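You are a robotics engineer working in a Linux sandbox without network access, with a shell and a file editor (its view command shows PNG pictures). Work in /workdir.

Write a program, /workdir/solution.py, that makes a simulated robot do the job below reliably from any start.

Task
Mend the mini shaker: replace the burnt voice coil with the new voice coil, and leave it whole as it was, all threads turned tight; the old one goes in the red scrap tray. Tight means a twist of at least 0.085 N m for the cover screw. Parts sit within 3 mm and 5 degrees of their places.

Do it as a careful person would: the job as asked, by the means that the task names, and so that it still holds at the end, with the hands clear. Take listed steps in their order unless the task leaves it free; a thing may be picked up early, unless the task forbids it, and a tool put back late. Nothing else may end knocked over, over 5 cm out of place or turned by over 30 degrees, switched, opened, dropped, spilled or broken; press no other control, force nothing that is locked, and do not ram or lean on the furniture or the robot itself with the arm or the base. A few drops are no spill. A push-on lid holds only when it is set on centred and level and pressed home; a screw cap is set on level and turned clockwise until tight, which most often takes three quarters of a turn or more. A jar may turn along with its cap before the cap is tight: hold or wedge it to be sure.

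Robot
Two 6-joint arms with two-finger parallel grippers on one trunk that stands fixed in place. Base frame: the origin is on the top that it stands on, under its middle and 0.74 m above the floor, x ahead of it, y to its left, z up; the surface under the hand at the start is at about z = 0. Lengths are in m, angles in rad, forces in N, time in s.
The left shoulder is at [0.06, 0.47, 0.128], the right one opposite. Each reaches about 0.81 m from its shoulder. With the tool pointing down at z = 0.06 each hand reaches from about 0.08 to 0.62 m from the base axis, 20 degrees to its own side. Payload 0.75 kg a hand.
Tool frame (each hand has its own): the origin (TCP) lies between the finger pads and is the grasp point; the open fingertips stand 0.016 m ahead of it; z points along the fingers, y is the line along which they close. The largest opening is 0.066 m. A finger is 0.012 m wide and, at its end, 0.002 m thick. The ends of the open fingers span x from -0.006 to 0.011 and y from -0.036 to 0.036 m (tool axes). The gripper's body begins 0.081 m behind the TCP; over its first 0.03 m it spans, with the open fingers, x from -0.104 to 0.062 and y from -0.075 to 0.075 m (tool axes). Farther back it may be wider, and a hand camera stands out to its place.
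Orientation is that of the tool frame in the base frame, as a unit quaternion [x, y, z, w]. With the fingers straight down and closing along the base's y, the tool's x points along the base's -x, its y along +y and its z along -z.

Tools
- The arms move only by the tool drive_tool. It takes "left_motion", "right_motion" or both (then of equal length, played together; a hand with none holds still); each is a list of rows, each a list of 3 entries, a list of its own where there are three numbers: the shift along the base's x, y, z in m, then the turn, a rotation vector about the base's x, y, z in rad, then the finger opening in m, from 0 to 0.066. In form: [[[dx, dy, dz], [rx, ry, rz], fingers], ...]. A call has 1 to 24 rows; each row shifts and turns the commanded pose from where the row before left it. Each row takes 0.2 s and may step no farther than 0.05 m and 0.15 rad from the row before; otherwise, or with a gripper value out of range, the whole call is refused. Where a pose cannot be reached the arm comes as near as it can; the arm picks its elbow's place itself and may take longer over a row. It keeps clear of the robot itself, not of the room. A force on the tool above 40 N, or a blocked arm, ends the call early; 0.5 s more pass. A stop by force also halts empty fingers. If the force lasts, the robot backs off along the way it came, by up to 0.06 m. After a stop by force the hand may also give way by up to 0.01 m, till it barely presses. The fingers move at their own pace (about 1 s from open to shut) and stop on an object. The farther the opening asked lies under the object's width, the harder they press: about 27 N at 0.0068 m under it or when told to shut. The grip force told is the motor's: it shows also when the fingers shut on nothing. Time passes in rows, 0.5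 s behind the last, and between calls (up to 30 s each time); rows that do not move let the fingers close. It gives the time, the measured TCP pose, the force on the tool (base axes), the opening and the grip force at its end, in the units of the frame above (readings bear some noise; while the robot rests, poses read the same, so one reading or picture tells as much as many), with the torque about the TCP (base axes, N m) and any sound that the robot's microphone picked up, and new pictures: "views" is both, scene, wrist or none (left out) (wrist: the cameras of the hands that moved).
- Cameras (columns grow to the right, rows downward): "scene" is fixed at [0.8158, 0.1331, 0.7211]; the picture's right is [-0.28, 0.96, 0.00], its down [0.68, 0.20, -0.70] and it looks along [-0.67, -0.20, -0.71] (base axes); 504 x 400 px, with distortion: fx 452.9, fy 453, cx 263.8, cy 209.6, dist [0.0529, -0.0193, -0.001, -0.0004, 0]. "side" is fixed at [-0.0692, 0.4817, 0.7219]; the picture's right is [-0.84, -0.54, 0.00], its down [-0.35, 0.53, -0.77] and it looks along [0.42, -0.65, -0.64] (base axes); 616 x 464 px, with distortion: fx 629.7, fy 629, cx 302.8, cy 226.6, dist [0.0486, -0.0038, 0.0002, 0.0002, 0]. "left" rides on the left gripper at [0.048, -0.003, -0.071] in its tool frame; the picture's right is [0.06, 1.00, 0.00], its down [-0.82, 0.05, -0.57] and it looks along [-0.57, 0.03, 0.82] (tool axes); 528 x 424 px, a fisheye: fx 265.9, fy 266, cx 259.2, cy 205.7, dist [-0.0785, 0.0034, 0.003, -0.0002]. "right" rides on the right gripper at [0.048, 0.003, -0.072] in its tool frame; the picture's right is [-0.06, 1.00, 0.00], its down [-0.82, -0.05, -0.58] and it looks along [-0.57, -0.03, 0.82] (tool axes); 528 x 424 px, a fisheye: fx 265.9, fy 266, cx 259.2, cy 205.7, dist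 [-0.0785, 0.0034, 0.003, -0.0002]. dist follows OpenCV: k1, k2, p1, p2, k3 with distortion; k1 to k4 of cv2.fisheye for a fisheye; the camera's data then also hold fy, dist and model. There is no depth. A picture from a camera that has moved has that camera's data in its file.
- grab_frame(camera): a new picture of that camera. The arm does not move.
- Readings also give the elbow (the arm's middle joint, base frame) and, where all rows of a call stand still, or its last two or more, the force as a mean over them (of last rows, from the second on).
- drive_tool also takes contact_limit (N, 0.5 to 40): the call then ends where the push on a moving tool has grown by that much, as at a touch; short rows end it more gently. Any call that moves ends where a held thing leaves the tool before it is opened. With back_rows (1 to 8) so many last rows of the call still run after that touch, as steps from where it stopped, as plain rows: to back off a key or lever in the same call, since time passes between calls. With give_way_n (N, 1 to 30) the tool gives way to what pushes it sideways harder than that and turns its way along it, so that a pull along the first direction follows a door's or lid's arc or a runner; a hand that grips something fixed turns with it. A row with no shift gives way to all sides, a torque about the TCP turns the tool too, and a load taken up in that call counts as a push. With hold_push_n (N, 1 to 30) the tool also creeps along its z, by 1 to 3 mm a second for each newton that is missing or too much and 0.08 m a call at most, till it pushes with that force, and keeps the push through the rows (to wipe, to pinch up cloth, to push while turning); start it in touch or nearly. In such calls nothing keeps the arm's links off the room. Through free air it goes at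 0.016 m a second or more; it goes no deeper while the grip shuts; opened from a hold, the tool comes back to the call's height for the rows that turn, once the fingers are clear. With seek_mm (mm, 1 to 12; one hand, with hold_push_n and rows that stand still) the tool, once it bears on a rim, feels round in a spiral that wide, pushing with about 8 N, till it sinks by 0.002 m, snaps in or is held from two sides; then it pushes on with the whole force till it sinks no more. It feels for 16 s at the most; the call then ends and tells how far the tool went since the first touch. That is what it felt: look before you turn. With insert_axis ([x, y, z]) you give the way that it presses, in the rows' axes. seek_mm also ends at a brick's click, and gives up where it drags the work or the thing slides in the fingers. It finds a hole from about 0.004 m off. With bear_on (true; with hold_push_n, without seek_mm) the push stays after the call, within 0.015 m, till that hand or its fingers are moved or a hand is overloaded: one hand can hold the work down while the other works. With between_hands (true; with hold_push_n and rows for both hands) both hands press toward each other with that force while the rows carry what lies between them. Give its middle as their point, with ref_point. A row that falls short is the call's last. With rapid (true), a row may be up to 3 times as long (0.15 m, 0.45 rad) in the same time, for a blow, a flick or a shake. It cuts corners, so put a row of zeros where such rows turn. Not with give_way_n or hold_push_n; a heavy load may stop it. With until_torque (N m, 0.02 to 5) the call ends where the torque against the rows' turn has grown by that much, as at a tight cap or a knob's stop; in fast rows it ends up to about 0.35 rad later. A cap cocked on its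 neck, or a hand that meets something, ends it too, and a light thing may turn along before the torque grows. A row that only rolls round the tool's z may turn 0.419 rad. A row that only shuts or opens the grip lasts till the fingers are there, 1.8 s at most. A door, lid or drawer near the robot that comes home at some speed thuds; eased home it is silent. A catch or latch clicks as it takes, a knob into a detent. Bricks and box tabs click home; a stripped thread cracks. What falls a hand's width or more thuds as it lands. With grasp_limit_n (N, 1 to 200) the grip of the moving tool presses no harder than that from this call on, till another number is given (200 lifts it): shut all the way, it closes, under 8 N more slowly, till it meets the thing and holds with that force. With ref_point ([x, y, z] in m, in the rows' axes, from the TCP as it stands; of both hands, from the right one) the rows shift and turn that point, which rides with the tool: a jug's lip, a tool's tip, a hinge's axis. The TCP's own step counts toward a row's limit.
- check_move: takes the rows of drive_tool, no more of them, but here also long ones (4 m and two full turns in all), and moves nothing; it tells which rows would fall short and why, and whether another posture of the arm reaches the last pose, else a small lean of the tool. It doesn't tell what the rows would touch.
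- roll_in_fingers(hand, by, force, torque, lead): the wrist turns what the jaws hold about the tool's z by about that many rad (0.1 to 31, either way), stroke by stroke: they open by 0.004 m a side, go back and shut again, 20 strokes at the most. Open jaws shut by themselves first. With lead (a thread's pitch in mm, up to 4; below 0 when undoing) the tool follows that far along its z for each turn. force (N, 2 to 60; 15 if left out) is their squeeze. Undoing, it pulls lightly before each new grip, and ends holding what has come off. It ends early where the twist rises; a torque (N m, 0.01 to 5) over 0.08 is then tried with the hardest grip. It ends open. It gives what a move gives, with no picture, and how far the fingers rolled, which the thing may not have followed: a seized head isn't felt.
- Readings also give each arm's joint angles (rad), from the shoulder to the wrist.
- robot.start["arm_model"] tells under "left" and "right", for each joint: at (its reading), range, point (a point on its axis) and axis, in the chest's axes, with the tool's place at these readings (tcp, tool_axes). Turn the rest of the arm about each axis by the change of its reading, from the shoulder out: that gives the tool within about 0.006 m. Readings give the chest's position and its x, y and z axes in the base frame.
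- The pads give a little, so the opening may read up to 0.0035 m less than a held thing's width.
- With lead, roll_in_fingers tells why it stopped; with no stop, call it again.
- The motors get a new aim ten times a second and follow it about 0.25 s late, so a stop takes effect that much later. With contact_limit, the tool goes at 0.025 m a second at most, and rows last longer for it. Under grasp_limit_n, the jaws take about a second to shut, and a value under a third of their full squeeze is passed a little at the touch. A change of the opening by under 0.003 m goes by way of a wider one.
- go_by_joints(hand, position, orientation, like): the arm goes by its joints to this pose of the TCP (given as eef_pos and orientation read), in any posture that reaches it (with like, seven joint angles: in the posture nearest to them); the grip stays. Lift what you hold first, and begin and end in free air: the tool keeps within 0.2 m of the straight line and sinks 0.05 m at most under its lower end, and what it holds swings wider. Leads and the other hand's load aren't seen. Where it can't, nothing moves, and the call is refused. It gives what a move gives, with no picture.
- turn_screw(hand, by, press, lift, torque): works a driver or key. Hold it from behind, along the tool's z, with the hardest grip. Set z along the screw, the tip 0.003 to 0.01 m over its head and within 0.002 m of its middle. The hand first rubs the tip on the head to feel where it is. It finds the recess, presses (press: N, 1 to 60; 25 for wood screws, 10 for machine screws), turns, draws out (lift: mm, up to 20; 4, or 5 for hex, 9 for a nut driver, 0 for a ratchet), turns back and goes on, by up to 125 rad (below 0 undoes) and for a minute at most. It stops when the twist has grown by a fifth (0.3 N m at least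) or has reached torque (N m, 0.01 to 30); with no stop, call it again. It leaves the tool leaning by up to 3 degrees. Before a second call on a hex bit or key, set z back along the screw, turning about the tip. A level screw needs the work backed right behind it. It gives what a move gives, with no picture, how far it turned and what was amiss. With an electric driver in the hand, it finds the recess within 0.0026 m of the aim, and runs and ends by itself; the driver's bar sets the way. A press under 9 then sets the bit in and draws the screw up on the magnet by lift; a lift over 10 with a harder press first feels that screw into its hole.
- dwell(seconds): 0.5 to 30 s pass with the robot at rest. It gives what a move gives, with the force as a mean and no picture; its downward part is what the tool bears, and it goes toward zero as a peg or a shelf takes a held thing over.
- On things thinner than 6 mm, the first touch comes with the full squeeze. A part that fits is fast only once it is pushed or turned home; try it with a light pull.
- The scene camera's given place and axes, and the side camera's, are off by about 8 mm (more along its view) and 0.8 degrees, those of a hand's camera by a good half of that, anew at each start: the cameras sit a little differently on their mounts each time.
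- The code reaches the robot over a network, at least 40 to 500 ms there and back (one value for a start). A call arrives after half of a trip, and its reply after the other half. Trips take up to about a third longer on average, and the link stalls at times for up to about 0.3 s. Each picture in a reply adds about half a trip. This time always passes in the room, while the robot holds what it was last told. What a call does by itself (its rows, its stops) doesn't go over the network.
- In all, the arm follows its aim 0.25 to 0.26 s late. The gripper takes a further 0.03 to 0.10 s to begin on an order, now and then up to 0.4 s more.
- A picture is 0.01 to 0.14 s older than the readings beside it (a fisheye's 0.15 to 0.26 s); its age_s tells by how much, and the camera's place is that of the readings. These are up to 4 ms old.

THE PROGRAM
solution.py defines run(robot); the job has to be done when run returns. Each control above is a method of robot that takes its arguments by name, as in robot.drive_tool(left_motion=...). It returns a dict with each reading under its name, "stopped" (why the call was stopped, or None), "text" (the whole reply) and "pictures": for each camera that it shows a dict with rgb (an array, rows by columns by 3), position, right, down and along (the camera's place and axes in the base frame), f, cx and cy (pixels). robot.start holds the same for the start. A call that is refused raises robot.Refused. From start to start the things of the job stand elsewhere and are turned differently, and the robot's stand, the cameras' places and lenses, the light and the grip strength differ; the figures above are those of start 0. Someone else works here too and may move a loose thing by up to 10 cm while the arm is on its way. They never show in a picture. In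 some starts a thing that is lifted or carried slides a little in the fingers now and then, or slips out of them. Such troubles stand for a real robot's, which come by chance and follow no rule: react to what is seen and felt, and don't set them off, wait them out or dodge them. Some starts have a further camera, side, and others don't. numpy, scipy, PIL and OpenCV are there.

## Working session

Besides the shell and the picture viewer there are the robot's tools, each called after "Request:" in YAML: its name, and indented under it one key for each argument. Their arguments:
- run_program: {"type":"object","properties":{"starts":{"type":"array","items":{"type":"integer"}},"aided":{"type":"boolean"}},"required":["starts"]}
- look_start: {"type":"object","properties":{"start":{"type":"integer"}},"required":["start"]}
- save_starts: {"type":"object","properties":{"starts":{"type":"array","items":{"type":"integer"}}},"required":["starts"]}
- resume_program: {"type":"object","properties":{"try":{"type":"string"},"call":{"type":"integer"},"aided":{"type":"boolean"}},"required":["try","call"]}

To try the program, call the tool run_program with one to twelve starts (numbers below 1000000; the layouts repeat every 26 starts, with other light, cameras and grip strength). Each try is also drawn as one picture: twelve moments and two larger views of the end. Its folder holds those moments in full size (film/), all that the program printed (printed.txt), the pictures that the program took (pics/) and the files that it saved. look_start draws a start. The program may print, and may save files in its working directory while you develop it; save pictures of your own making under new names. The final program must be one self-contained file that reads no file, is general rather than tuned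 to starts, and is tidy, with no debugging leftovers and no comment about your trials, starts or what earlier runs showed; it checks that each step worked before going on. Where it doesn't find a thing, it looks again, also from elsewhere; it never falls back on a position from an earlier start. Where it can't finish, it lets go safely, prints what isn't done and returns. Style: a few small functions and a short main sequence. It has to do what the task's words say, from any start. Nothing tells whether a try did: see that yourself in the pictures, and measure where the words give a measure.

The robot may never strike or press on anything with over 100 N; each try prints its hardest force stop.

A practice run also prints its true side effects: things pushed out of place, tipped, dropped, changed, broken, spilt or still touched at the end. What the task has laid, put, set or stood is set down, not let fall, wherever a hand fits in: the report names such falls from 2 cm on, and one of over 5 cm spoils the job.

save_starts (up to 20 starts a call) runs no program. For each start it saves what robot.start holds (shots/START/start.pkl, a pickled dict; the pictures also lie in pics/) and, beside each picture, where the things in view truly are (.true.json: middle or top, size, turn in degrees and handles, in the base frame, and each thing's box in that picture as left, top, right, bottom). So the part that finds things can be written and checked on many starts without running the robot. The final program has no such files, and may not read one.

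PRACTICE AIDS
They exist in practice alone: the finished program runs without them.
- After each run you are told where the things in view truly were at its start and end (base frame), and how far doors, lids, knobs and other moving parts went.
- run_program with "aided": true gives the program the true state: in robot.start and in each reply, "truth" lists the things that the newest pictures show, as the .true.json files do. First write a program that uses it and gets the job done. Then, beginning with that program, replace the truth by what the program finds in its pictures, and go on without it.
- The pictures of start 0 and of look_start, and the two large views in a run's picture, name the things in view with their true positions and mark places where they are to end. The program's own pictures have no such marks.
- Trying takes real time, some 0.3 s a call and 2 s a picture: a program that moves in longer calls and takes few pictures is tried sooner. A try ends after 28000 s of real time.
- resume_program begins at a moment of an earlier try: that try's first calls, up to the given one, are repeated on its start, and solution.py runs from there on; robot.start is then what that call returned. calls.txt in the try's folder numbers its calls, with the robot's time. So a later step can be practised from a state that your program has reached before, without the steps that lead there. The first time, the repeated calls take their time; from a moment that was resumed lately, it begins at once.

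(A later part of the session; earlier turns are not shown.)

Request:
run_program:
  starts: [199,184,165,177,168,200,167,203]
  aided: true

```text
start 199: the program ran to its end; ended at 1684 s after 1046 calls; force stops 0; side effects: none; picture: runs/058_start199/film.png
truly, at the start (base frame, m): mini shaker body middle [0.291, -0.087, 0.038], turned -93.0 degrees; new voice coil middle [0.433, -0.319, 0.031], turned 120.0 degrees; flexure ring middle [0.291, -0.087, 0.072], turned -93.0 degrees; shaker cover middle [0.291, -0.087, 0.079], turned -93.0 degrees; cover screw middle [0.293, -0.043, 0.07], turned -93.0 degrees; cover screw middle [0.289, -0.131, 0.07], turned -93.0 degrees; burnt voice coil middle [0.291, -0.087, 0.074], turned -93.0 degrees; red scrap tray top [0.378, 0.216, 0.004], turned -95.0 degrees; red scrap tray middle [0.378, 0.216, 0.015], turned -95.0 degrees; t-handle hex key middle [0.336, -0.439, 0.059], turned -13.0 degrees; spares board middle [0.326, -0.395, 0.02], turned -103.0 degrees; shaker leaflet middle [0.584, -0.004, 0.133], turned -85.0 degrees; blue shop towel middle [0.35, 0.438, 0.016], its own corners [[0.361, 0.476, 0.001], [0.429, 0.432, 0.019], [0.403, 0.453, 0.019], [0.229, 0.484, 0.001]], 29% lying open; red shop towel middle [0.62, 0.306, 0.023], its own corners [[0.692, 0.294, 0.011], [0.677, 0.224, 0.001], [0.648, 0.249, 0.02], [0.576, 0.405, 0.001]], 21% lying open; orange t-shirt middle [0.621, -0.427, 0.03], its own corners (two of the hem, then the upper outer ends) [[0.589, -0.438, 0.009], [0.614, -0.445, 0.001], [0.679, -0.513, 0.001], [0.594, -0.327, 0.002]], the middle of its top edge [0.664, -0.41, 0.002], 22% lying open
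truly, at the end (base frame, m): mini shaker body middle [0.286, -0.092, 0.038], turned -92.0 degrees; new voice coil middle [0.286, -0.092, 0.074], turned 165.0 degrees; shaker cover middle [0.286, -0.092, 0.079], turned -92.0 degrees; cover screw middle [0.287, -0.048, 0.07], turned 39.0 degrees; cover screw middle [0.285, -0.136, 0.07], turned 81.0 degrees; burnt voice coil middle [0.38, 0.215, 0.035], turned -65.0 degrees; red scrap tray top [0.378, 0.216, 0.004], turned -95.0 degrees; t-handle hex key middle [0.339, -0.439, 0.059], turned 167.0 degrees; spares board middle [0.328, -0.396, 0.02], turned -102.0 degrees; blue shop towel middle [0.35, 0.438, 0.016], its own corners [[0.361, 0.476, 0.001], [0.429, 0.432, 0.019], [0.403, 0.453, 0.019], [0.229, 0.484, 0.001]], 29% lying open; red plug middle [0.219, -0.572, 0.007], turned 90.0 degrees; yellow plug middle [0.219, -0.596, 0.007], turned 90.0 degrees; green plug middle [0.219, -0.62, 0.007], turned 90.0 degrees; blue plug middle [0.219, -0.64, 0.007], turned -90.0 degrees; red scrap tray middle [0.378, 0.216, 0.015], turned -95.0 degrees; white plug middle [0.219, -0.668, 0.007], turned 90.0 degrees
The shaker is mended.

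start 184: the program ran to its end; ended at 1457 s after 967 calls; force stops 0; side effects: none; picture: runs/058_start184/film.png
truly, at the start (base frame, m): mini shaker body middle [0.306, -0.099, 0.038], turned -134.0 degrees; new voice coil middle [0.218, -0.283, 0.012], turned 170.0 degrees; flexure ring middle [0.306, -0.099, 0.072], turned -134.0 degrees; shaker cover middle [0.306, -0.099, 0.079], turned -134.0 degrees; cover screw middle [0.337, -0.067, 0.07], turned -134.0 degrees; cover screw middle [0.276, -0.131, 0.07], turned -134.0 degrees; burnt voice coil middle [0.306, -0.099, 0.074], turned -134.0 degrees; red scrap tray top [0.342, 0.258, 0.004], turned -86.0 degrees; t-handle hex key middle [0.379, -0.379, 0.059], turned 4.0 degrees; shaker leaflet middle [0.58, -0.046, 0.133], turned -88.0 degrees; red scrap tray middle [0.342, 0.258, 0.015], turned -86.0 degrees; spares board middle [0.357, -0.34, 0.02], turned -86.0 degrees; red shop towel middle [0.62, 0.306, 0.023], its own corners [[0.692, 0.294, 0.011], [0.677, 0.224, 0.001], [0.648, 0.249, 0.02], [0.576, 0.405, 0.001]], 21% lying open; blue shop towel middle [0.35, 0.438, 0.016], its own corners [[0.361, 0.476, 0.001], [0.429, 0.432, 0.019], [0.403, 0.453, 0.019], [0.229, 0.484, 0.001]], 29% lying open
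truly, at the end (base frame, m): mini shaker body middle [0.308, -0.1, 0.038], turned -129.0 degrees; new voice coil middle [0.309, -0.101, 0.074], turned 151.0 degrees; flexure ring middle [0.309, -0.1, 0.072], turned -130.0 degrees; shaker cover middle [0.309, -0.1, 0.079], turned -129.0 degrees; cover screw middle [0.336, -0.066, 0.07], turned -67.0 degrees; cover screw middle [0.281, -0.135, 0.07], turned 4.0 degrees; burnt voice coil middle [0.343, 0.259, 0.035], turned -104.0 degrees; red scrap tray top [0.342, 0.258, 0.004], turned -86.0 degrees; t-handle hex key middle [0.385, -0.378, 0.059], turned 4.0 degrees; blue shop towel middle [0.35, 0.438, 0.016], its own corners [[0.361, 0.476, 0.001], [0.429, 0.432, 0.019], [0.403, 0.453, 0.019], [0.229, 0.484, 0.001]], 29% lying open; red plug middle [0.219, -0.572, 0.007], turned 90.0 degrees; spares board middle [0.36, -0.34, 0.02], turned -85.0 degrees; yellow plug middle [0.219, -0.596, 0.007], turned 90.0 degrees; red scrap tray middle [0.342, 0.258, 0.015], turned -86.0 degrees; green plug middle [0.219, -0.62, 0.007], turned 90.0 degrees; blue plug middle [0.219, -0.64, 0.007], turned -90.0 degrees
The shaker is mended.

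start 165: the program ran to its end; ended at 1235 s after 787 calls; force stops 0; side effects: none; picture: runs/058_start165/film.png
truly, at the start (base frame, m): mini shaker body middle [0.306, -0.02, 0.038], turned -61.0 degrees; new voice coil middle [0.347, -0.273, 0.031], turned 132.0 degrees; flexure ring middle [0.306, -0.02, 0.072], turned -61.0 degrees; shaker cover middle [0.306, -0.02, 0.079], turned -61.0 degrees; cover screw middle [0.284, 0.018, 0.07], turned -61.0 degrees; cover screw middle [0.327, -0.058, 0.07], turned -61.0 degrees; burnt voice coil middle [0.306, -0.02, 0.074], turned -61.0 degrees; red scrap tray top [0.342, 0.218, 0.004], turned -66.0 degrees; red scrap tray middle [0.342, 0.218, 0.015], turned -66.0 degrees; shaker leaflet middle [0.614, -0.097, 0.133], turned -87.0 degrees; blue shop towel middle [0.35, 0.438, 0.016], its own corners [[0.361, 0.476, 0.001], [0.429, 0.432, 0.019], [0.403, 0.453, 0.019], [0.229, 0.484, 0.001]], 29% lying open; t-handle hex key middle [0.323, -0.436, 0.059], turned -11.0 degrees; spares board middle [0.312, -0.392, 0.02], turned -101.0 degrees; red shop towel middle [0.62, 0.306, 0.023], its own corners [[0.692, 0.294, 0.011], [0.677, 0.224, 0.001], [0.648, 0.249, 0.02], [0.576, 0.405, 0.001]], 21% lying open
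truly, at the end (base frame, m): mini shaker body middle [0.303, -0.026, 0.038], turned -66.0 degrees; new voice coil middle [0.303, -0.026, 0.074], turned 154.0 degrees; flexure ring middle [0.303, -0.026, 0.072], turned -65.0 degrees; shaker cover middle [0.303, -0.025, 0.079], turned -67.0 degrees; cover screw middle [0.286, 0.015, 0.07], turned -2.0 degrees; cover screw middle [0.321, -0.066, 0.07], turned 94.0 degrees; burnt voice coil middle [0.343, 0.218, 0.035], turned -38.0 degrees; red scrap tray top [0.342, 0.218, 0.004], turned -66.0 degrees; t-handle hex key middle [0.321, -0.435, 0.059], turned -10.0 degrees; spares board middle [0.31, -0.393, 0.02], turned -102.0 degrees; blue shop towel middle [0.35, 0.438, 0.016], its own corners [[0.361, 0.476, 0.001], [0.429, 0.432, 0.019], [0.403, 0.453, 0.019], [0.229, 0.484, 0.001]], 29% lying open; red plug middle [0.219, -0.572, 0.007], turned 90.0 degrees; yellow plug middle [0.219, -0.596, 0.007], turned 90.0 degrees; green plug middle [0.219, -0.62, 0.007], turned 90.0 degrees; blue plug middle [0.219, -0.64, 0.007], turned -90.0 degrees; red scrap tray middle [0.342, 0.218, 0.015], turned -66.0 degrees
The shaker is mended.

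start 177: the program ran to its end; ended at 1741 s after 1095 calls; force stops 0; side effects: none; picture: runs/058_start177/film.png
truly, at the start (base frame, m): mini shaker body middle [0.41, -0.047, 0.038], turned -62.0 degrees; new voice coil middle [0.291, -0.385, 0.039], turned 82.0 degrees; flexure ring middle [0.41, -0.047, 0.072], turned -62.0 degrees; shaker cover middle [0.41, -0.047, 0.079], turned -62.0 degrees; cover screw middle [0.389, -0.008, 0.07], turned -62.0 degrees; cover screw middle [0.43, -0.086, 0.07], turned -62.0 degrees; burnt voice coil middle [0.41, -0.047, 0.074], turned -62.0 degrees; red scrap tray top [0.341, 0.181, 0.004], turned -102.0 degrees; red scrap tray middle [0.341, 0.181, 0.015], turned -102.0 degrees; t-handle hex key middle [0.35, -0.443, 0.059], turned -7.0 degrees; spares board middle [0.335, -0.401, 0.02], turned -97.0 degrees; shaker leaflet middle [0.626, -0.038, 0.133], turned -92.0 degrees; blue shop towel middle [0.35, 0.438, 0.016], its own corners [[0.361, 0.476, 0.001], [0.429, 0.432, 0.019], [0.403, 0.453, 0.019], [0.229, 0.484, 0.001]], 29% lying open; red shop towel middle [0.62, 0.306, 0.023], its own corners [[0.692, 0.294, 0.011], [0.677, 0.224, 0.001], [0.648, 0.249, 0.02], [0.576, 0.405, 0.001]], 21% lying open
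truly, at the end (base frame, m): mini shaker body middle [0.401, -0.048, 0.038], turned -59.0 degrees; new voice coil middle [0.402, -0.047, 0.074], turned -116.0 degrees; flexure ring middle [0.402, -0.047, 0.072], turned -59.0 degrees; shaker cover middle [0.402, -0.048, 0.079], turned -59.0 degrees; cover screw middle [0.379, -0.01, 0.07], turned 172.0 degrees; cover screw middle [0.424, -0.086, 0.07], turned 36.0 degrees; burnt voice coil middle [0.345, 0.18, 0.035], turned -53.0 degrees; red scrap tray top [0.341, 0.181, 0.004], turned -102.0 degrees; t-handle hex key middle [0.349, -0.443, 0.059], turned -7.0 degrees; spares board middle [0.335, -0.401, 0.02], turned -96.0 degrees; blue shop towel middle [0.35, 0.438, 0.016], its own corners [[0.361, 0.476, 0.001], [0.429, 0.432, 0.019], [0.403, 0.453, 0.019], [0.229, 0.484, 0.001]], 29% lying open; red plug middle [0.219, -0.572, 0.007], turned 90.0 degrees; yellow plug middle [0.219, -0.596, 0.007], turned 90.0 degrees; green plug middle [0.219, -0.62, 0.007], turned 90.0 degrees; blue plug middle [0.219, -0.64, 0.007], turned -90.0 degrees; red scrap tray middle [0.341, 0.181, 0.015], turned -102.0 degrees
The shaker is mended.

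start 168: the program ran to its end; ended at 1262 s after 836 calls; force stops 0; side effects: none; picture: runs/058_start168/film.png
truly, at the start (base frame, m): mini shaker body middle [0.248, -0.021, 0.038], turned -132.0 degrees; new voice coil middle [0.318, -0.291, 0.039], turned 15.0 degrees; flexure ring middle [0.248, -0.021, 0.072], turned -132.0 degrees; shaker cover middle [0.248, -0.021, 0.079], turned -132.0 degrees; cover screw middle [0.277, 0.011, 0.07], turned -132.0 degrees; cover screw middle [0.218, -0.054, 0.07], turned -132.0 degrees; burnt voice coil middle [0.248, -0.021, 0.074], turned -132.0 degrees; red scrap tray top [0.294, 0.246, 0.004], turned -63.0 degrees; red scrap tray middle [0.294, 0.246, 0.015], turned -63.0 degrees; t-handle hex key middle [0.332, -0.347, 0.059], turned -6.0 degrees; shaker leaflet middle [0.571, -0.078, 0.133], turned -92.0 degrees; spares board middle [0.317, -0.305, 0.02], turned -96.0 degrees; blue shop towel middle [0.3, 0.438, 0.016], its own corners [[0.311, 0.476, 0.001], [0.379, 0.433, 0.019], [0.353, 0.453, 0.019], [0.179, 0.484, 0.001]], 29% lying open; red shop towel middle [0.57, 0.306, 0.023], its own corners [[0.642, 0.294, 0.011], [0.627, 0.224, 0.001], [0.598, 0.249, 0.02], [0.526, 0.405, 0.001]], 21% lying open; orange t-shirt middle [0.571, -0.427, 0.03], its own corners (two of the hem, then the upper outer ends) [[0.539, -0.438, 0.009], [0.564, -0.445, 0.001], [0.629, -0.513, 0.001], [0.544, -0.327, 0.002]], the middle of its top edge [0.614, -0.41, 0.002], 22% lying open
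truly, at the end (base frame, m): mini shaker body middle [0.253, -0.002, 0.038], turned -124.0 degrees; new voice coil middle [0.253, -0.001, 0.074], turned 6.0 degrees; flexure ring middle [0.253, -0.002, 0.072], turned -124.0 degrees; shaker cover middle [0.253, -0.001, 0.079], turned -124.0 degrees; cover screw middle [0.278, 0.035, 0.07], turned 3.0 degrees; cover screw middle [0.228, -0.038, 0.07], turned 18.0 degrees; burnt voice coil middle [0.296, 0.246, 0.035], turned -105.0 degrees; red scrap tray top [0.294, 0.246, 0.004], turned -63.0 degrees; t-handle hex key middle [0.336, -0.345, 0.059], turned -7.0 degrees; blue shop towel middle [0.3, 0.438, 0.016], its own corners [[0.311, 0.476, 0.001], [0.379, 0.433, 0.019], [0.353, 0.453, 0.019], [0.179, 0.484, 0.001]], 29% lying open; spares board middle [0.319, -0.304, 0.02], turned -95.0 degrees; red scrap tray middle [0.294, 0.246, 0.015], turned -63.0 degrees; red plug middle [0.169, -0.572, 0.007], turned 90.0 degrees; yellow plug middle [0.169, -0.596, 0.007], turned 90.0 degrees; green plug middle [0.169, -0.62, 0.007], turned 90.0 degrees; blue plug middle [0.169, -0.64, 0.007], turned -90.0 degrees
The shaker is mended.

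start 200: the program ran to its end; ended at 1231 s after 644 calls; force stops 4, the hardest at 40 N; side effects: none; picture: runs/058_start200/film.png
truly, at the start (base frame, m): mini shaker body middle [0.394, -0.131, 0.038], turned -113.0 degrees; new voice coil middle [0.276, 0.032, 0.031], turned 0.0 degrees; flexure ring middle [0.394, -0.131, 0.072], turned -113.0 degrees; shaker cover middle [0.394, -0.131, 0.079], turned -113.0 degrees; cover screw middle [0.411, -0.09, 0.07], turned -113.0 degrees; cover screw middle [0.377, -0.171, 0.07], turned -113.0 degrees; burnt voice coil middle [0.394, -0.131, 0.074], turned -113.0 degrees; red scrap tray top [0.39, 0.211, 0.004], turned -91.0 degrees; red scrap tray middle [0.39, 0.211, 0.015], turned -91.0 degrees; t-handle hex key middle [0.401, -0.368, 0.059], turned 5.0 degrees; shaker leaflet middle [0.603, -0.033, 0.133], turned -88.0 degrees; spares board middle [0.377, -0.329, 0.02], turned -85.0 degrees; blue shop towel middle [0.35, 0.438, 0.016], its own corners [[0.361, 0.476, 0.001], [0.429, 0.432, 0.019], [0.403, 0.453, 0.019], [0.229, 0.484, 0.001]], 29% lying open; red shop towel middle [0.62, 0.306, 0.023], its own corners [[0.692, 0.294, 0.011], [0.677, 0.224, 0.001], [0.648, 0.249, 0.02], [0.576, 0.405, 0.001]], 21% lying open
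truly, at the end (base frame, m): mini shaker body middle [0.358, -0.158, 0.038], turned -109.0 degrees; new voice coil middle [0.276, 0.032, 0.031], turned 0.0 degrees; shaker cover middle [0.358, -0.158, 0.079], turned -109.0 degrees; cover screw middle [0.372, -0.116, 0.076], turned -134.0 degrees; cover screw middle [0.343, -0.199, 0.076], turned 24.0 degrees; burnt voice coil middle [0.358, -0.157, 0.074], turned -122.0 degrees; red scrap tray top [0.39, 0.211, 0.004], turned -91.0 degrees; t-handle hex key middle [0.401, -0.368, 0.059], turned 5.0 degrees; blue shop towel middle [0.35, 0.438, 0.016], its own corners [[0.361, 0.476, 0.001], [0.429, 0.432, 0.019], [0.403, 0.453, 0.019], [0.229, 0.484, 0.001]], 29% lying open; red plug middle [0.219, -0.572, 0.007], turned 90.0 degrees; spares board middle [0.377, -0.329, 0.02], turned -85.0 degrees; yellow plug middle [0.219, -0.596, 0.007], turned 90.0 degrees; green plug middle [0.219, -0.62, 0.007], turned 90.0 degrees; blue plug middle [0.219, -0.64, 0.007], turned -90.0 degrees; red scrap tray middle [0.39, 0.211, 0.015], turned -91.0 degrees; white plug middle [0.219, -0.668, 0.007], turned 90.0 degrees
Not done: taking the cover off, taking the flexure ring out, scrapping the burnt coil, fitting the new coil, fitting the flexure ring, fitting the cover, running the first screw in, running the second screw in, tightening the first screw, tightening the second screw, putting the key back.

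start 167: the program ran to its end; ended at 1453 s after 1002 calls; force stops 0; side effects: none; picture: runs/058_start167/film.png
truly, at the start (base frame, m): mini shaker body middle [0.318, 0.073, 0.038], turned -94.0 degrees; new voice coil middle [0.385, -0.199, 0.039], turned 164.0 degrees; flexure ring middle [0.318, 0.073, 0.072], turned -94.0 degrees; shaker cover middle [0.318, 0.073, 0.079], turned -94.0 degrees; cover screw middle [0.321, 0.117, 0.07], turned -94.0 degrees; cover screw middle [0.316, 0.029, 0.07], turned -94.0 degrees; burnt voice coil middle [0.318, 0.073, 0.074], turned -94.0 degrees; red scrap tray top [0.3, 0.374, 0.004], turned -97.0 degrees; red lead middle [0.412, -0.47, 0.003]; yellow lead middle [0.412, -0.494, 0.003]; green lead middle [0.412, -0.518, 0.003]; blue lead middle [0.412, -0.542, 0.003]; white lead middle [0.412, -0.566, 0.003]; t-handle hex key middle [0.305, -0.265, 0.059], turned -38.0 degrees; orange t-shirt middle [0.571, -0.327, 0.03], its own corners (two of the hem, then the upper outer ends) [[0.539, -0.338, 0.009], [0.565, -0.345, 0.001], [0.629, -0.413, 0.001], [0.544, -0.227, 0.002]], the middle of its top edge [0.615, -0.31, 0.002], 22% lying open; red plug middle [0.169, -0.472, 0.007], turned 90.0 degrees
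truly, at the end (base frame, m): mini shaker body middle [0.315, 0.08, 0.038], turned -88.0 degrees; new voice coil middle [0.315, 0.08, 0.074], turned 148.0 degrees; flexure ring middle [0.315, 0.08, 0.072], turned -87.0 degrees; shaker cover middle [0.315, 0.08, 0.079], turned -88.0 degrees; cover screw middle [0.314, 0.124, 0.07], turned 25.0 degrees; cover screw middle [0.317, 0.036, 0.07], turned -5.0 degrees; burnt voice coil middle [0.303, 0.373, 0.035], turned -54.0 degrees; red scrap tray top [0.3, 0.374, 0.004], turned -97.0 degrees; t-handle hex key middle [0.307, -0.266, 0.059], turned -36.0 degrees; red plug middle [0.169, -0.472, 0.007], turned 90.0 degrees; yellow plug middle [0.169, -0.496, 0.007], turned 90.0 degrees; red scrap tray middle [0.3, 0.374, 0.015], turned -97.0 degrees; green plug middle [0.169, -0.52, 0.007], turned 90.0 degrees; blue plug middle [0.169, -0.54, 0.007], turned -90.0 degrees; blue shop towel middle [0.3, 0.538, 0.016], its own corners [[0.311, 0.576, 0.001], [0.379, 0.533, 0.019], [0.353, 0.554, 0.019], [0.178, 0.584, 0.001]], 29% lying open; white plug middle [0.169, -0.568, 0.007], turned 90.0 degrees
Not done: tightening the first screw, tightening the second screw, putting the key back.

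start 203: the program ran to its end; ended at 1756 s after 1151 calls; force stops 0; side effects: none; picture: runs/058_start203/film.png
truly, at the start (base frame, m): mini shaker body middle [0.41, -0.047, 0.038], turned -62.0 degrees; new voice coil middle [0.291, -0.385, 0.039], turned 82.0 degrees; flexure ring middle [0.41, -0.047, 0.072], turned -62.0 degrees; shaker cover middle [0.41, -0.047, 0.079], turned -62.0 degrees; cover screw middle [0.389, -0.008, 0.07], turned -62.0 degrees; cover screw middle [0.43, -0.086, 0.07], turned -62.0 degrees; burnt voice coil middle [0.41, -0.047, 0.074], turned -62.0 degrees; red scrap tray top [0.341, 0.181, 0.004], turned -102.0 degrees; red scrap tray middle [0.341, 0.181, 0.015], turned -102.0 degrees; blue shop towel middle [0.35, 0.438, 0.016], its own corners [[0.361, 0.476, 0.001], [0.429, 0.432, 0.019], [0.403, 0.453, 0.019], [0.229, 0.484, 0.001]], 29% lying open; t-handle hex key middle [0.35, -0.443, 0.059], turned -7.0 degrees; red shop towel middle [0.62, 0.306, 0.023], its own corners [[0.692, 0.294, 0.011], [0.677, 0.224, 0.001], [0.648, 0.249, 0.02], [0.576, 0.405, 0.001]], 21% lying open; shaker leaflet middle [0.626, -0.038, 0.133], turned -92.0 degrees; spares board middle [0.335, -0.401, 0.02], turned -97.0 degrees
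truly, at the end (base frame, m): mini shaker body middle [0.408, -0.032, 0.038], turned -63.0 degrees; new voice coil middle [0.409, -0.033, 0.074], turned 108.0 degrees; flexure ring middle [0.409, -0.032, 0.072], turned -63.0 degrees; shaker cover middle [0.408, -0.032, 0.079], turned -63.0 degrees; cover screw middle [0.388, 0.007, 0.07], turned -37.0 degrees; cover screw middle [0.428, -0.072, 0.07], turned 13.0 degrees; burnt voice coil middle [0.346, 0.18, 0.035], turned -52.0 degrees; red scrap tray top [0.342, 0.181, 0.004], turned -102.0 degrees; t-handle hex key middle [0.356, -0.441, 0.059], turned -6.0 degrees; spares board middle [0.34, -0.4, 0.02], turned -93.0 degrees; blue shop towel middle [0.35, 0.438, 0.016], its own corners [[0.361, 0.476, 0.001], [0.429, 0.432, 0.019], [0.403, 0.453, 0.019], [0.229, 0.484, 0.001]], 29% lying open; red plug middle [0.219, -0.572, 0.007], turned 90.0 degrees; yellow plug middle [0.219, -0.596, 0.007], turned 90.0 degrees; green plug middle [0.219, -0.62, 0.007], turned 90.0 degrees; blue plug middle [0.219, -0.64, 0.007], turned -90.0 degrees; white plug middle [0.219, -0.668, 0.007], turned 90.0 degrees
The shaker is mended.
```

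```bash
cd /workdir; grep -E "PRINT|   in |STEP|SWING|tap_key|TIP|gauge" runs/058_start200/say.txt | cut -c1-170 | head -90
```

```text
[0 0] STEP 0 wake
[29 71] STEP 1 survey
[51 116] STEP 2 undo
[59 129] gauge cover screw -> -1.0627294548715427e-05
[68 145] PRINT Trouble: the right hand was stopped in row 5 (right hand): the held thing left the tool; the commanded pose is now the measured one.
[68 145]    in  undo > stroke > roll > send > drive
[78 160] gauge cover screw -> 8.340565037712536e-05
[91 182] gauge cover screw -> 0.0007929737547606266
[95 190] PRINT Trouble: the right hand was stopped in row 5 (right hand): the held thing left the tool; the commanded pose is now the measured one.
[95 190]    in  undo > stroke > roll > send > drive
[105 205] gauge cover screw -> 0.0008929046821616733
[118 226] gauge cover screw -> 0.0015138890169754313
[131 248] gauge cover screw -> 0.0023389503203023617
[140 264] gauge cover screw -> 0.0034971566760424264
[147 277] gauge cover screw -> 0.004273515884208
[154 290] gauge cover screw -> 0.005174907652552548
[161 303] gauge cover screw -> 0.006063784716045914
[169 318] gauge cover screw -> 0.006439599934168411
[176 332] STEP 3 undo
[185 348] gauge cover screw -> -0.00011860080964056635
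[193 363] gauge cover screw -> 0.0008061576687993653
[200 376] gauge cover screw -> 0.0016480875274436707
[207 389] gauge cover screw -> 0.0022180082586660986
[217 406] gauge cover screw -> 0.002251162323584723
[225 420] gauge cover screw -> 0.0016303733903679407
[232 433] gauge cover screw -> 0.002348693723566383
[241 450] gauge cover screw -> 0.005776442833462327
[249 464] gauge cover screw -> 0.00202917570021062
[256 477] gauge cover screw -> 0.0060857189019582775
[263 490] gauge cover screw -> 0.00213202462618987
[271 504] gauge cover screw -> 0.005448901165859532
[277 516] STEP 4 take_off
[293 544] PRINT Trouble: the right hand was stopped in row 3 (right hand): the force on the tool passed its limit at 40 N (the readings are from after the stop); the comm
[293 544]    in  take_off > park > <genexpr> > transfer > put > sink > hover > go > move > send > drive
[298 551] PRINT Trouble: the right hand was stopped in row 3 (right hand): the force on the tool passed its limit at 40 N (the readings are from after the stop); the comm
[298 551]    in  recover > set_down > go > move > send > drive
[302 558] PRINT Trouble: the right hand was stopped in row 3 (right hand): the force on the tool passed its limit at 40 N (the readings are from after the stop); the comm
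[302 558]    in  recover > set_down > go > move > send > drive
[306 564] PRINT Trouble: the right hand was stopped in row 3 (right hand): the force on the tool passed its limit at 40 N (the readings are from after the stop); the comm
[306 564]    in  recover > set_down > go > move > send > drive
[392 720] PRINT Trouble: the cover can't be found.
[392 720]    in  take_off > find > seek
[457 844] PRINT Trouble: the cover can't be found.
[457 844]    in  take_off > find > seek
[520 964] PRINT Trouble: the cover can't be found.
[520 964]    in  take_off > find > seek
[584 1086] PRINT Trouble: the cover can't be found.
[584 1086]    in  take_off > find > seek
[584 1086] STEP 5 withdraw
[637 1218] PRINT Trouble: the shaker can't be found.
[637 1218]    in  withdraw > find > seek
[644 1231] PRINT Not done: taking the cover off, taking the flexure ring out, scrapping the burnt coil, fitting the new coil, fitting the flexure ring, fitting the cover,
```

```bash
cd /workdir; cat src/screws.py
```

```text
# ---------------------------------------------------------------- the screws

STROKE, STROKES, ASTRIDE = 5.4, 16, 0.018
DOWN, FREE = 0.001, 0.006  # how far a screw stands out when it is near its seat, and when it is off its thread
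STILL = 0.0004  # half of what a stroke sinks a screw that runs free
ALONG = np.array([0.0003, 0.0003, 0.003, 0.001, 0.001, 0.001])  # how far off a screw's pose may be
SWEEP, PRESS, TIGHT = 0.8, 4.0, 0.15
KEY_PITCHES = (0.55, 0.6, 0.5, 0.65, 0.45, 0.7, 0.75)


class Missing(Trouble):
    pass


def rise(screw):
    return screw.local[2, 3]


def astride(hand, screw, yaw):
    """The tool's pose with the fingertips beside the screw's head."""
    tips = screw.point(0.0777 - rise(screw) / 2)
    return hand.leaning(hanging(tips, yaw) @ pose(-TIPS), tips)


def approach(bench, screw):
    hand = bench.nearest(screw)[0]
    bench.find(bench.shaker, hand)
    bench.go(hand, astride(hand, screw, hand.heading(screw.point())) @ pose(-0.015 * UP), ASTRIDE)
    hand.relax()
    return hand


def face(hand, swing):
    """Rolls the open fingers till they are turned by swing from the arm's heading."""
    angle = wrap(yaw_of(hand.at) - hand.heading(hand.at[:3, 3])) - swing
    if abs(angle) > 0.01:
        hand.roll(angle, until_torque=0.25)


def gauge(bench, hand, screw):
    """How far the screw stands out, as seen from over the middle of the shaker."""
    outward = np.arctan2(*(screw.point() - bench.shaker.point())[1::-1])
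    face(hand, np.clip(wrap(outward - hand.heading(screw.point())), -STROKE / 2, STROKE / 2))
    view = hand.look()
    if not bench.track(view, bench.shaker, np.array([1, 1, 0.2, 0.2, 0.2, 1]) * FRESH):
        raise Trouble("the shaker has been moved")
    fits = [bench.fit(view, screw, raised(screw.at, height - rise(screw)), ALONG) for height in (0.001, 0.003, 0.005)]
    frame, share = max(fits, key=lambda fit: fit[1])
    if share < THERE:
        raise Missing("a cover screw isn't in its hole")
    screw.local[2, 3] = (inv(bench.cover.at) @ frame)[2, 3]
    return rise(screw)


def stroke(hand, screw, angle):
    """Turns the screw with the fingertips."""
    face(hand, angle / 2)
    hand.settle(astride(hand, screw, hand.heading(screw.point()) + angle / 2), 0.0008, 0.0012 + max(rise(screw), 0) / 3)
    if 0.006 < hand.open_to(0.0) < 0.011:
        hand.roll(angle)
    if not 0.006 < hand.width < 0.011:
        raise Trouble("the fingers have lost a cover screw")
    hand.open_to(ASTRIDE)


def undo(bench, screw):
    """Strokes the screw out till it stands off its thread, with some strokes to spare."""
    hand, spare = approach(bench, screw), 3
    for _ in range(STROKES):
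        spare -= gauge(bench, hand, screw) > FREE - 0.001
        stroke(hand, screw, -STROKE)
        if not spare:
            return hand.move(raised(hand.at, HOVER), 0.01)
    raise Trouble("a cover screw won't come out")


def fetch(bench, screw):
    """Seeks a screw that has jumped out of the cover, and sets it back into its hole."""
    hole = np.r_[screw.local[:2, 3], FREE]
    screw.local = screw.carrier = None
    try:
        bench.survey(screw)
        bench.spot(bench.find(bench.shaker), screw)
        bench.find(screw)
        if not within_reach(bench, screw):
            screw.take_at(*SHANK)
            park(bench, screw)
            screw.take_at(*HEAD)
        bring(bench, screw, bench.shaker, hole)
    finally:
        if screw.carrier in bench.hands:
            recover(bench)
        screw.take_at(*HEAD)
        screw.local, screw.carrier = pose(hole), bench.cover


def run_in(bench, screw):
    """Strokes the screw down till it sinks no more. At its seat the fingers may roll off its head; they then come afresh."""
    hand, heights = approach(bench, screw), [FREE, FREE]
    for _ in range(STROKES):
        try:
            heights.append(gauge(bench, hand, screw))
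        except Missing:
            recover(bench)
            fetch(bench, screw)
            raise
        if max(heights[-3:]) < DOWN and heights[-2] - heights[-1] < STILL:
            screw.local[2, 3] = max(heights[-1] / 2, 0.0)
            return hand.move(raised(hand.at, HOVER), 0.01)
        try:
            stroke(hand, screw, STROKE)
        except Trouble:
            recover(bench)
            hand = approach(bench, screw)
    raise Trouble("a cover screw won't go in")


def keyed(hand, hold, tip, swing):
    """The tool's pose, with the key at hold in it, that has the key upright and its tip at that point."""
    return facing(pose(tip - UP * KEY_TIP) @ inv(hold), tip, hand.heading(tip) + swing)


def take_key(bench):
    """Takes the key, pitched so that its tip is in the camera's view and both screws are within reach.

    A fallen one is first stood in its holder.
    """
    key = bench.key
    bench.find(key)
    if lies(key.at):
        if bench.holder.carrier:
            bench.holder.local = bench.holder.carrier = None
        key.take_at(*(SHAFT if abs(key.at[2, 1]) > 0.7 else HANDLE))
        bring(bench, key, bench.holder)
    key.take_at(*HANDLE)
    hand = bench.nearest(key)[0]
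    swing = np.pi * round((hand.heading(key.point()) - yaw_of(key.at)) / np.pi)
    for stretch, pitch in product((FIRM, STRETCH), KEY_PITCHES):
        hold = inv(gripping(key, key.at, swing, pitch)) @ key.at
        swung = [keyed(hand, hold, screw.point(HEAD_TOP + 0.006), SWEEP) for screw in bench.screws]
        if hand.reaches(*swung, stretch=stretch) and hand.reaches(key.at @ inv(hold)):
            bench.holder.set(bench.holder.at)
            return pick(bench, hand, key, lambda: gripping(key, key.at, swing, pitch))
    raise Trouble("the screws are out of the key's reach")


def find_tip(view, tip):
    """Where the key's tip, standing on the cover near that point, truly is, by the end of its one dark facet; or None."""
    facing = unit((view.frame[:3, 3] - tip) * [1, 1, 0])
    aside, beyond = np.mgrid[-80:81, -80:101] * 1e-4
    ground = tip + aside[..., None] * np.cross(UP, facing) - beyond[..., None] * facing
    shade = view.sample(view.project(ground + 0.0025 * facing + TAPER * UP)).mean(-1)
    facet = ndimage.gaussian_filter(np.float32((np.abs(aside) > 0.0014) | (beyond < 0)), 6)[50:-50, 50:-50]
    _, likeness, _, (column, row) = cv2.minMaxLoc(cv2.matchTemplate(shade, facet, cv2.TM_CCOEFF_NORMED))
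    return ground[row + 30, column + 30] if likeness > 0.75 else None


def feel_tip(bench):
    """Stands the key on the cover to learn just where its tip is. Gives whether that has shown.

    First it is held beside the shaker, where its shaft doesn't mirror the white cover.
    """
    key, shaker, hand = bench.key, bench.shaker, bench.key.carrier
    axes = rot(UP * (hand.heading(shaker.point()) + SWEEP))
    aim = lambda height, aside=0.0: keyed(hand, key.local, shaker.point(DECK + height) + axes @ [-0.028, aside, 0], SWEEP)
    hover(bench, hand, shaker, lambda: aim(0.03, 0.07))
    hand.move(aim(0.03))
    hand.move(aim(0.006), 0.01)
    hand.lower(aim(-0.004))
    hand.relax()
    view = hand.look()
    if not bench.track(view, shaker, LEVEL):
        raise Trouble("the shaker has been moved")
    tip = find_tip(view, np.r_[key.point(KEY_TIP)[:2], shaker.point(DECK)[2]])
    if tip is not None:
        pinch = key.point(key.pinch)
        frame = turned(key.at, pinch, np.cross(unit(key.point(KEY_TIP) - pinch), unit(tip - pinch)))
        key.set(pose(tip - apply(frame, UP * KEY_TIP)) @ frame, hand)
    hand.move(aim(0.013), 0.005)
    return tip is not None


def swing_key(hand, aim, miss):
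    """Swings the key clockwise, lightly pressed into the socket. Gives where it ended, and whether the screw is tight."""
    seat, twists, lead = miss(), [0.0, 0.0], 0.002
    offset = seat - lead * UP
    for swing in np.linspace(SWEEP, -SWEEP, 21)[1:]:
        hand.move(aim(swing, offset), free=False)
        twists.append(hand.twist)
        seat[2], lead = min(seat[2], miss()[2]), np.clip(lead + 0.0002 * (PRESS - hand.push), 0.001, 0.004)
        offset = np.r_[(offset - 0.3 * (miss() - seat))[:2], max(seat[2] - lead, -0.007)]
        if np.mean(twists[-3:]) > TIGHT or np.hypot(*miss()[:2]) > 0.004:
            break
    return swing, np.mean(twists[-3:]) > TIGHT and np.hypot(*miss()[:2]) < 0.003


def tap_key(hand, aim, miss):
    """Taps the key on the screw's head, here and there, unless it has slid. Gives whether its tip has sunk into the socket."""
    for aside in SPIRAL:
        hand.settle(hand.arched(aim(SWEEP, aside), 0.004), 0.0005, 0.001)
        hand.lower(aim(SWEEP, aside))
        if not -0.0002 < miss()[2] < 0.0025:
            break
    return miss()[2] < -0.0002


def tighten(bench, screw):
    """Sets the key into the screw and swings it; afresh, till the twist is there."""
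    key = bench.key
    aim = lambda swing, offset: keyed(hand, key.local, screw.point(HEAD_TOP) + offset, swing)
    miss = lambda: key.point(KEY_TIP) - screw.point(HEAD_TOP)
    for _ in range(5):
        if key.carrier is None:
            take_key(bench)
        hand = key.carrier
        if not feel_tip(bench) or apply(key.local, UP * key.pinch)[2] > PAD[2] + 0.007:
            return_key(bench)
            continue
        bench.go(hand, aim(SWEEP, 0.007 * UP))
        swing, tight = swing_key(hand, aim, miss) if tap_key(hand, aim, miss) else (SWEEP, False)
        hand.move(aim(swing + 0.1, miss()), free=False)
        hand.move(aim(swing + 0.1, 0.008 * UP), 0.004, free=False)
        if tight:
            return
    raise Trouble("the key won't take hold in a cover screw")


def return_key(bench):
    key, holder = bench.key, bench.holder
    if key.carrier is None and not sits(bench, bench.find(key), key, Placed(np.eye(4), holder)):
        take_key(bench)
    if key.carrier:
        turn = key.carrier.heading(holder.point()) - yaw_of(holder.at @ inv(key.local))
        put(bench, key, Placed(upright((0, 0, 0), turn - wrap(turn, key.period)), holder))
```

```bash
cd /workdir; ls runs/058_start200 runs/058_start200/film | head -40; grep -nE "^\[(27[0-9]|28[0-9]|29[0-9]|30[0-9]) " runs/058_start200/say.txt | cut -c1-220 | head -70
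```

```text
runs/058_start200:
calls.txt
film
film.png
log.pkl
pics
printed.txt
say.txt
solution.py
state_1.pkl
state_2.pkl
state_3.pkl
state_4.pkl
state_6.pkl

runs/058_start200/film:
00_0s.png
01_35s.png
02_93s.png
03_138s.png
04_193s.png
05_306s.png
06_422s.png
07_644s.png
08_754s.png
09_883s.png
10_1089s.png
11_1231s.png
208:[271 504]   fit shaker 0.96 at [ 393.  -130.8   38.4] yaw 68 tilt 0.3 moved [-0.1 -0.  -0.1 -0.  -0.  -0. ]
209:[271 504]   fit cover screw 0.78 at [ 376.6 -171.6   72.6] yaw 68 tilt 0.3 moved [ 0.1  0.   1.  -0.   0.   0. ]
210:[271 504]   fit cover screw 0.82 at [ 376.6 -171.6   76.1] yaw 68 tilt 0.3 moved [ 0.2  0.   2.4 -0.   0.   0. ]
211:[271 504]   fit cover screw 0.82 at [ 376.6 -171.6   76.1] yaw 68 tilt 0.3 moved [ 0.2  0.1  0.5 -0.   0.   0. ]
212:[271 504] gauge cover screw -> 0.005448901165859532
213:[277 516] KEPT 4 277
214:[277 516] STEP 4 take_off
215:[277 516] plan cover -> ('right', array([0., 0.]), 'to', array([ 220., -205.,  -67.]), 'yaw 59')
216:[281 525]   fit shaker 0.97 at [ 393.6 -131.2   38. ] yaw 68 tilt 0.1 moved [ 0.6 -0.4 -0.5 -0.2 -0.2  0. ]
217:[284 529]   fit shaker 0.97 at [ 393.5 -131.1   38.2] yaw 68 tilt 0.0 moved [-0.1  0.2  0.2  0.  -0.  -0.1]
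218:[291 540]   fit cover 0.90 at [ 390.6 -133.9  110.9] yaw 67 tilt 13.4 moved [ -0.2  -0.6  -1.  -10.3   3.9   0.1]
219:[291 540] pick cover -> None
220:[293 544] STOPPED stopped in row 3 (right hand): the force on the tool passed its limit at 40 N (the readings are from after the stop); the commanded pose is now the measured one
221:[293 544] PRINT Trouble: the right hand was stopped in row 3 (right hand): the force on the tool passed its limit at 40 N (the readings are from after the stop); the commanded pose is now the measured one.
222:[293 544]    in  take_off > park > <genexpr> > transfer > put > sink > hover > go > move > send > drive
223:[296 547]   fit cover 0.32 at [ 383.1 -132.1  149.5] yaw 66 tilt 62.6 moved [ 1.9  3.4  3.5 -9.9  3.  -0.3]
224:[296 547]   fit cover 0.15 at [ 382.6 -133.7  145. ] yaw 65 tilt 48.8 moved [ 2.   2.9  1.2 -1.8 -1.2 -1.9]
225:[296 547]   fit cover 0.07 at [ 379.9 -138.4  143.7] yaw 67 tilt 25.6 moved [ 0.2  0.1  1.5 -1.9 -0.8  0.6]
226:[296 547]   fit cover 0.90 at [ 377.7 -143.3  142.8] yaw 67 tilt 17.8 moved [ -1.   -2.5   1.3 -19.9   8.5   1.3]
227:[296 547]   fit cover 0.90 at [ 377.7 -143.3  142.8] yaw 67 tilt 17.8 moved [-0.  -0.1  0.9  1.1 -0.5  0. ]
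228:[296 547]   fit cover 0.90 at [ 377.7 -143.3  142.8] yaw 67 tilt 17.8 moved [ 0.8  1.9 -0.4 22.2 -9.5 -1.2]
229:[296 547]   fit cover 0.13 at [ 376.4 -146.2  150.7] yaw 67 tilt 61.2 moved [-0.   0.4  5.5  3.  -1.9 -0.3]
230:[296 547]   fit cover 0.07 at [ 376.4 -148.7  154.7] yaw 66 tilt 85.5 moved [ 0.1 -1.4  7.   1.9 -0.8 -0.9]
231:[296 547]   fit cover 0.07 at [ 375.1 -149.6  148.6] yaw 67 tilt 115.4 moved [-1.5 -2.6 -1.6 -5.2  0.3  0.3]
232:[298 551] STOPPED stopped in row 3 (right hand): the force on the tool passed its limit at 40 N (the readings are from after the stop); the commanded pose is now the measured one
233:[298 551] PRINT Trouble: the right hand was stopped in row 3 (right hand): the force on the tool passed its limit at 40 N (the readings are from after the stop); the commanded pose is now the measured one.
234:[298 551]    in  recover > set_down > go > move > send > drive
235:[301 555]   fit cover 0.34 at [ 371.5 -141.1  158.9] yaw 62 tilt 49.9 moved [  0.9   1.9  -0.9 -16.5  11.5  -1.2]
236:[301 555]   fit cover 0.33 at [ 371.6 -141.2  158.3] yaw 64 tilt 48.2 moved [ 1.7  2.9  0.6  1.1 -1.2 -1.5]
237:[301 555]   fit cover 0.09 at [ 369.3 -144.   149.8] yaw 67 tilt 16.8 moved [ 0.3  2.  -6.4 -6.7  3.1  1.4]
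238:[301 555]   fit cover 0.90 at [ 366.9 -150.4  153.7] yaw 66 tilt 15.4 moved [ -1.   -2.1  -1.9 -14.2   6.2   1.4]
239:[301 555]   fit cover 0.90 at [ 366.9 -150.4  153.7] yaw 66 tilt 15.4 moved [-0.   0.2 -2.4  6.6 -3.1 -0.4]
240:[301 555]   fit cover 0.90 at [ 366.9 -150.4  153.7] yaw 66 tilt 15.4 moved [  0.7   2.2  -3.8  27.5 -12.4  -2.2]
241:[301 555]   fit cover 0.19 at [ 366.7 -149.3  147.9] yaw 66 tilt 55.3 moved [  1.    4.7 -11.8  11.6  -5.5  -1.1]
242:[301 555]   fit cover 0.12 at [ 367.3 -153.   169.9] yaw 68 tilt 86.8 moved [ 1.6  1.6  7.7  4.3 -0.4  1.1]
243:[301 555]   fit cover 0.10 at [ 364.8 -155.6  160.5] yaw 65 tilt 122.0 moved [-1.3 -1.5 -4.2 -7.6  3.2 -0.8]
244:[302 558] STOPPED stopped in row 3 (right hand): the force on the tool passed its limit at 40 N (the readings are from after the stop); the commanded pose is now the measured one
245:[302 558] PRINT Trouble: the right hand was stopped in row 3 (right hand): the force on the tool passed its limit at 40 N (the readings are from after the stop); the commanded pose is now the measured one.
246:[302 558]    in  recover > set_down > go > move > send > drive
247:[305 562]   fit cover 0.29 at [ 362.6 -148.4  158.6] yaw 66 tilt 40.4 moved [  0.4   0.8  -2.  -30.2  10.5   3.6]
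248:[305 562]   fit cover 0.25 at [ 362.5 -148.7  157.8] yaw 63 tilt 37.3 moved [  1.1   1.6  -0.5 -11.4   4.4  -0.4]
249:[305 562]   fit cover 0.14 at [ 360.8 -150.6  154.1] yaw 64 tilt 18.1 moved [ 0.4  1.4 -2.7 -8.1  4.   0.3]
250:[305 562]   fit cover 0.92 at [ 358.1 -156.3  154.6] yaw 65 tilt 15.3 moved [ -1.2  -2.   -1.5 -15.7   7.9   1.7]
251:[305 562]   fit cover 0.92 at [ 358.1 -156.3  154.6] yaw 65 tilt 15.3 moved [-0.1  0.3 -1.8  4.9 -1.8 -0.7]
252:[305 562]   fit cover 0.92 at [ 358.1 -156.3  154.7] yaw 65 tilt 15.3 moved [  0.7   2.3  -3.2  25.5 -11.5  -3.1]
253:[305 562]   fit cover 0.23 at [ 358.2 -155.3  150.5] yaw 65 tilt 40.9 moved [ 1.3  4.8 -9.4 23.  -9.1 -3. ]
254:[305 562]   fit cover 0.03 at [ 357.1 -160.2  162. ] yaw 65 tilt 89.4 moved [ 0.2  0.6 -0.4 -1.2  0.5 -0.2]
255:[305 562]   fit cover 0.04 at [ 355.4 -161.4  160.5] yaw 63 tilt 111.6 moved [-1.9 -0.9 -4.5 -0.6  0.1 -2.1]
256:[306 564] STOPPED stopped in row 3 (right hand): the force on the tool passed its limit at 40 N (the readings are from after the stop); the commanded pose is now the measured one
257:[306 564] PRINT Trouble: the right hand was stopped in row 3 (right hand): the force on the tool passed its limit at 40 N (the readings are from after the stop); the commanded pose is now the measured one.
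258:[306 564]    in  recover > set_down > go > move > send > drive
259:[309 568]   fit cover 0.12 at [ 353.7 -154.8  188.8] yaw 62 tilt 65.7 moved [-1.1 -1.7  3.7 -9.   3.8 -0.9]
260:[309 568]   fit cover 0.21 at [ 354.1 -154.8  183.8] yaw 60 tilt 56.3 moved [ 0.  -0.8  1.   2.8 -2.5 -4.5]
261:[309 568]   fit cover 0.12 at [ 352.6 -156.   182.3] yaw 64 tilt 32.6 moved [-0.4 -0.3  1.1  2.  -1.8  0.2]
262:[309 568]   fit cover 0.08 at [ 352.  -157.9  184.9] yaw 66 tilt 13.9 moved [ 0.1 -0.1  4.5  5.3 -3.1  1.7]
263:[309 568]   fit cover 0.09 at [ 350.5 -161.7  188.1] yaw 67 tilt 11.6 moved [-0.3 -1.5  7.5  6.5 -2.1  2.5]
264:[309 568]   fit cover 0.12 at [ 348.7 -164.6  181.8] yaw 67 tilt 45.0 moved [-1.2 -2.4  0.  -3.6  4.4  3.9]
265:[309 568]   fit cover 0.06 at [ 348.2 -166.1  185.2] yaw 63 tilt 61.2 moved [-1.1 -2.3  1.5  0.3 -1.7 -0.5]
266:[309 568]   fit cover 0.08 at [ 352.2 -159.5  182.2] yaw 61 tilt 77.3 moved [ 3.   5.1 -4.   7.3 -2.8 -3.4]
267:[309 568]   fit cover 0.06 at [ 351.3 -165.6  189.2] yaw 60 tilt 108.6 moved [ 1.7 -1.2  0.4 -0.7  0.3 -4. ]
```

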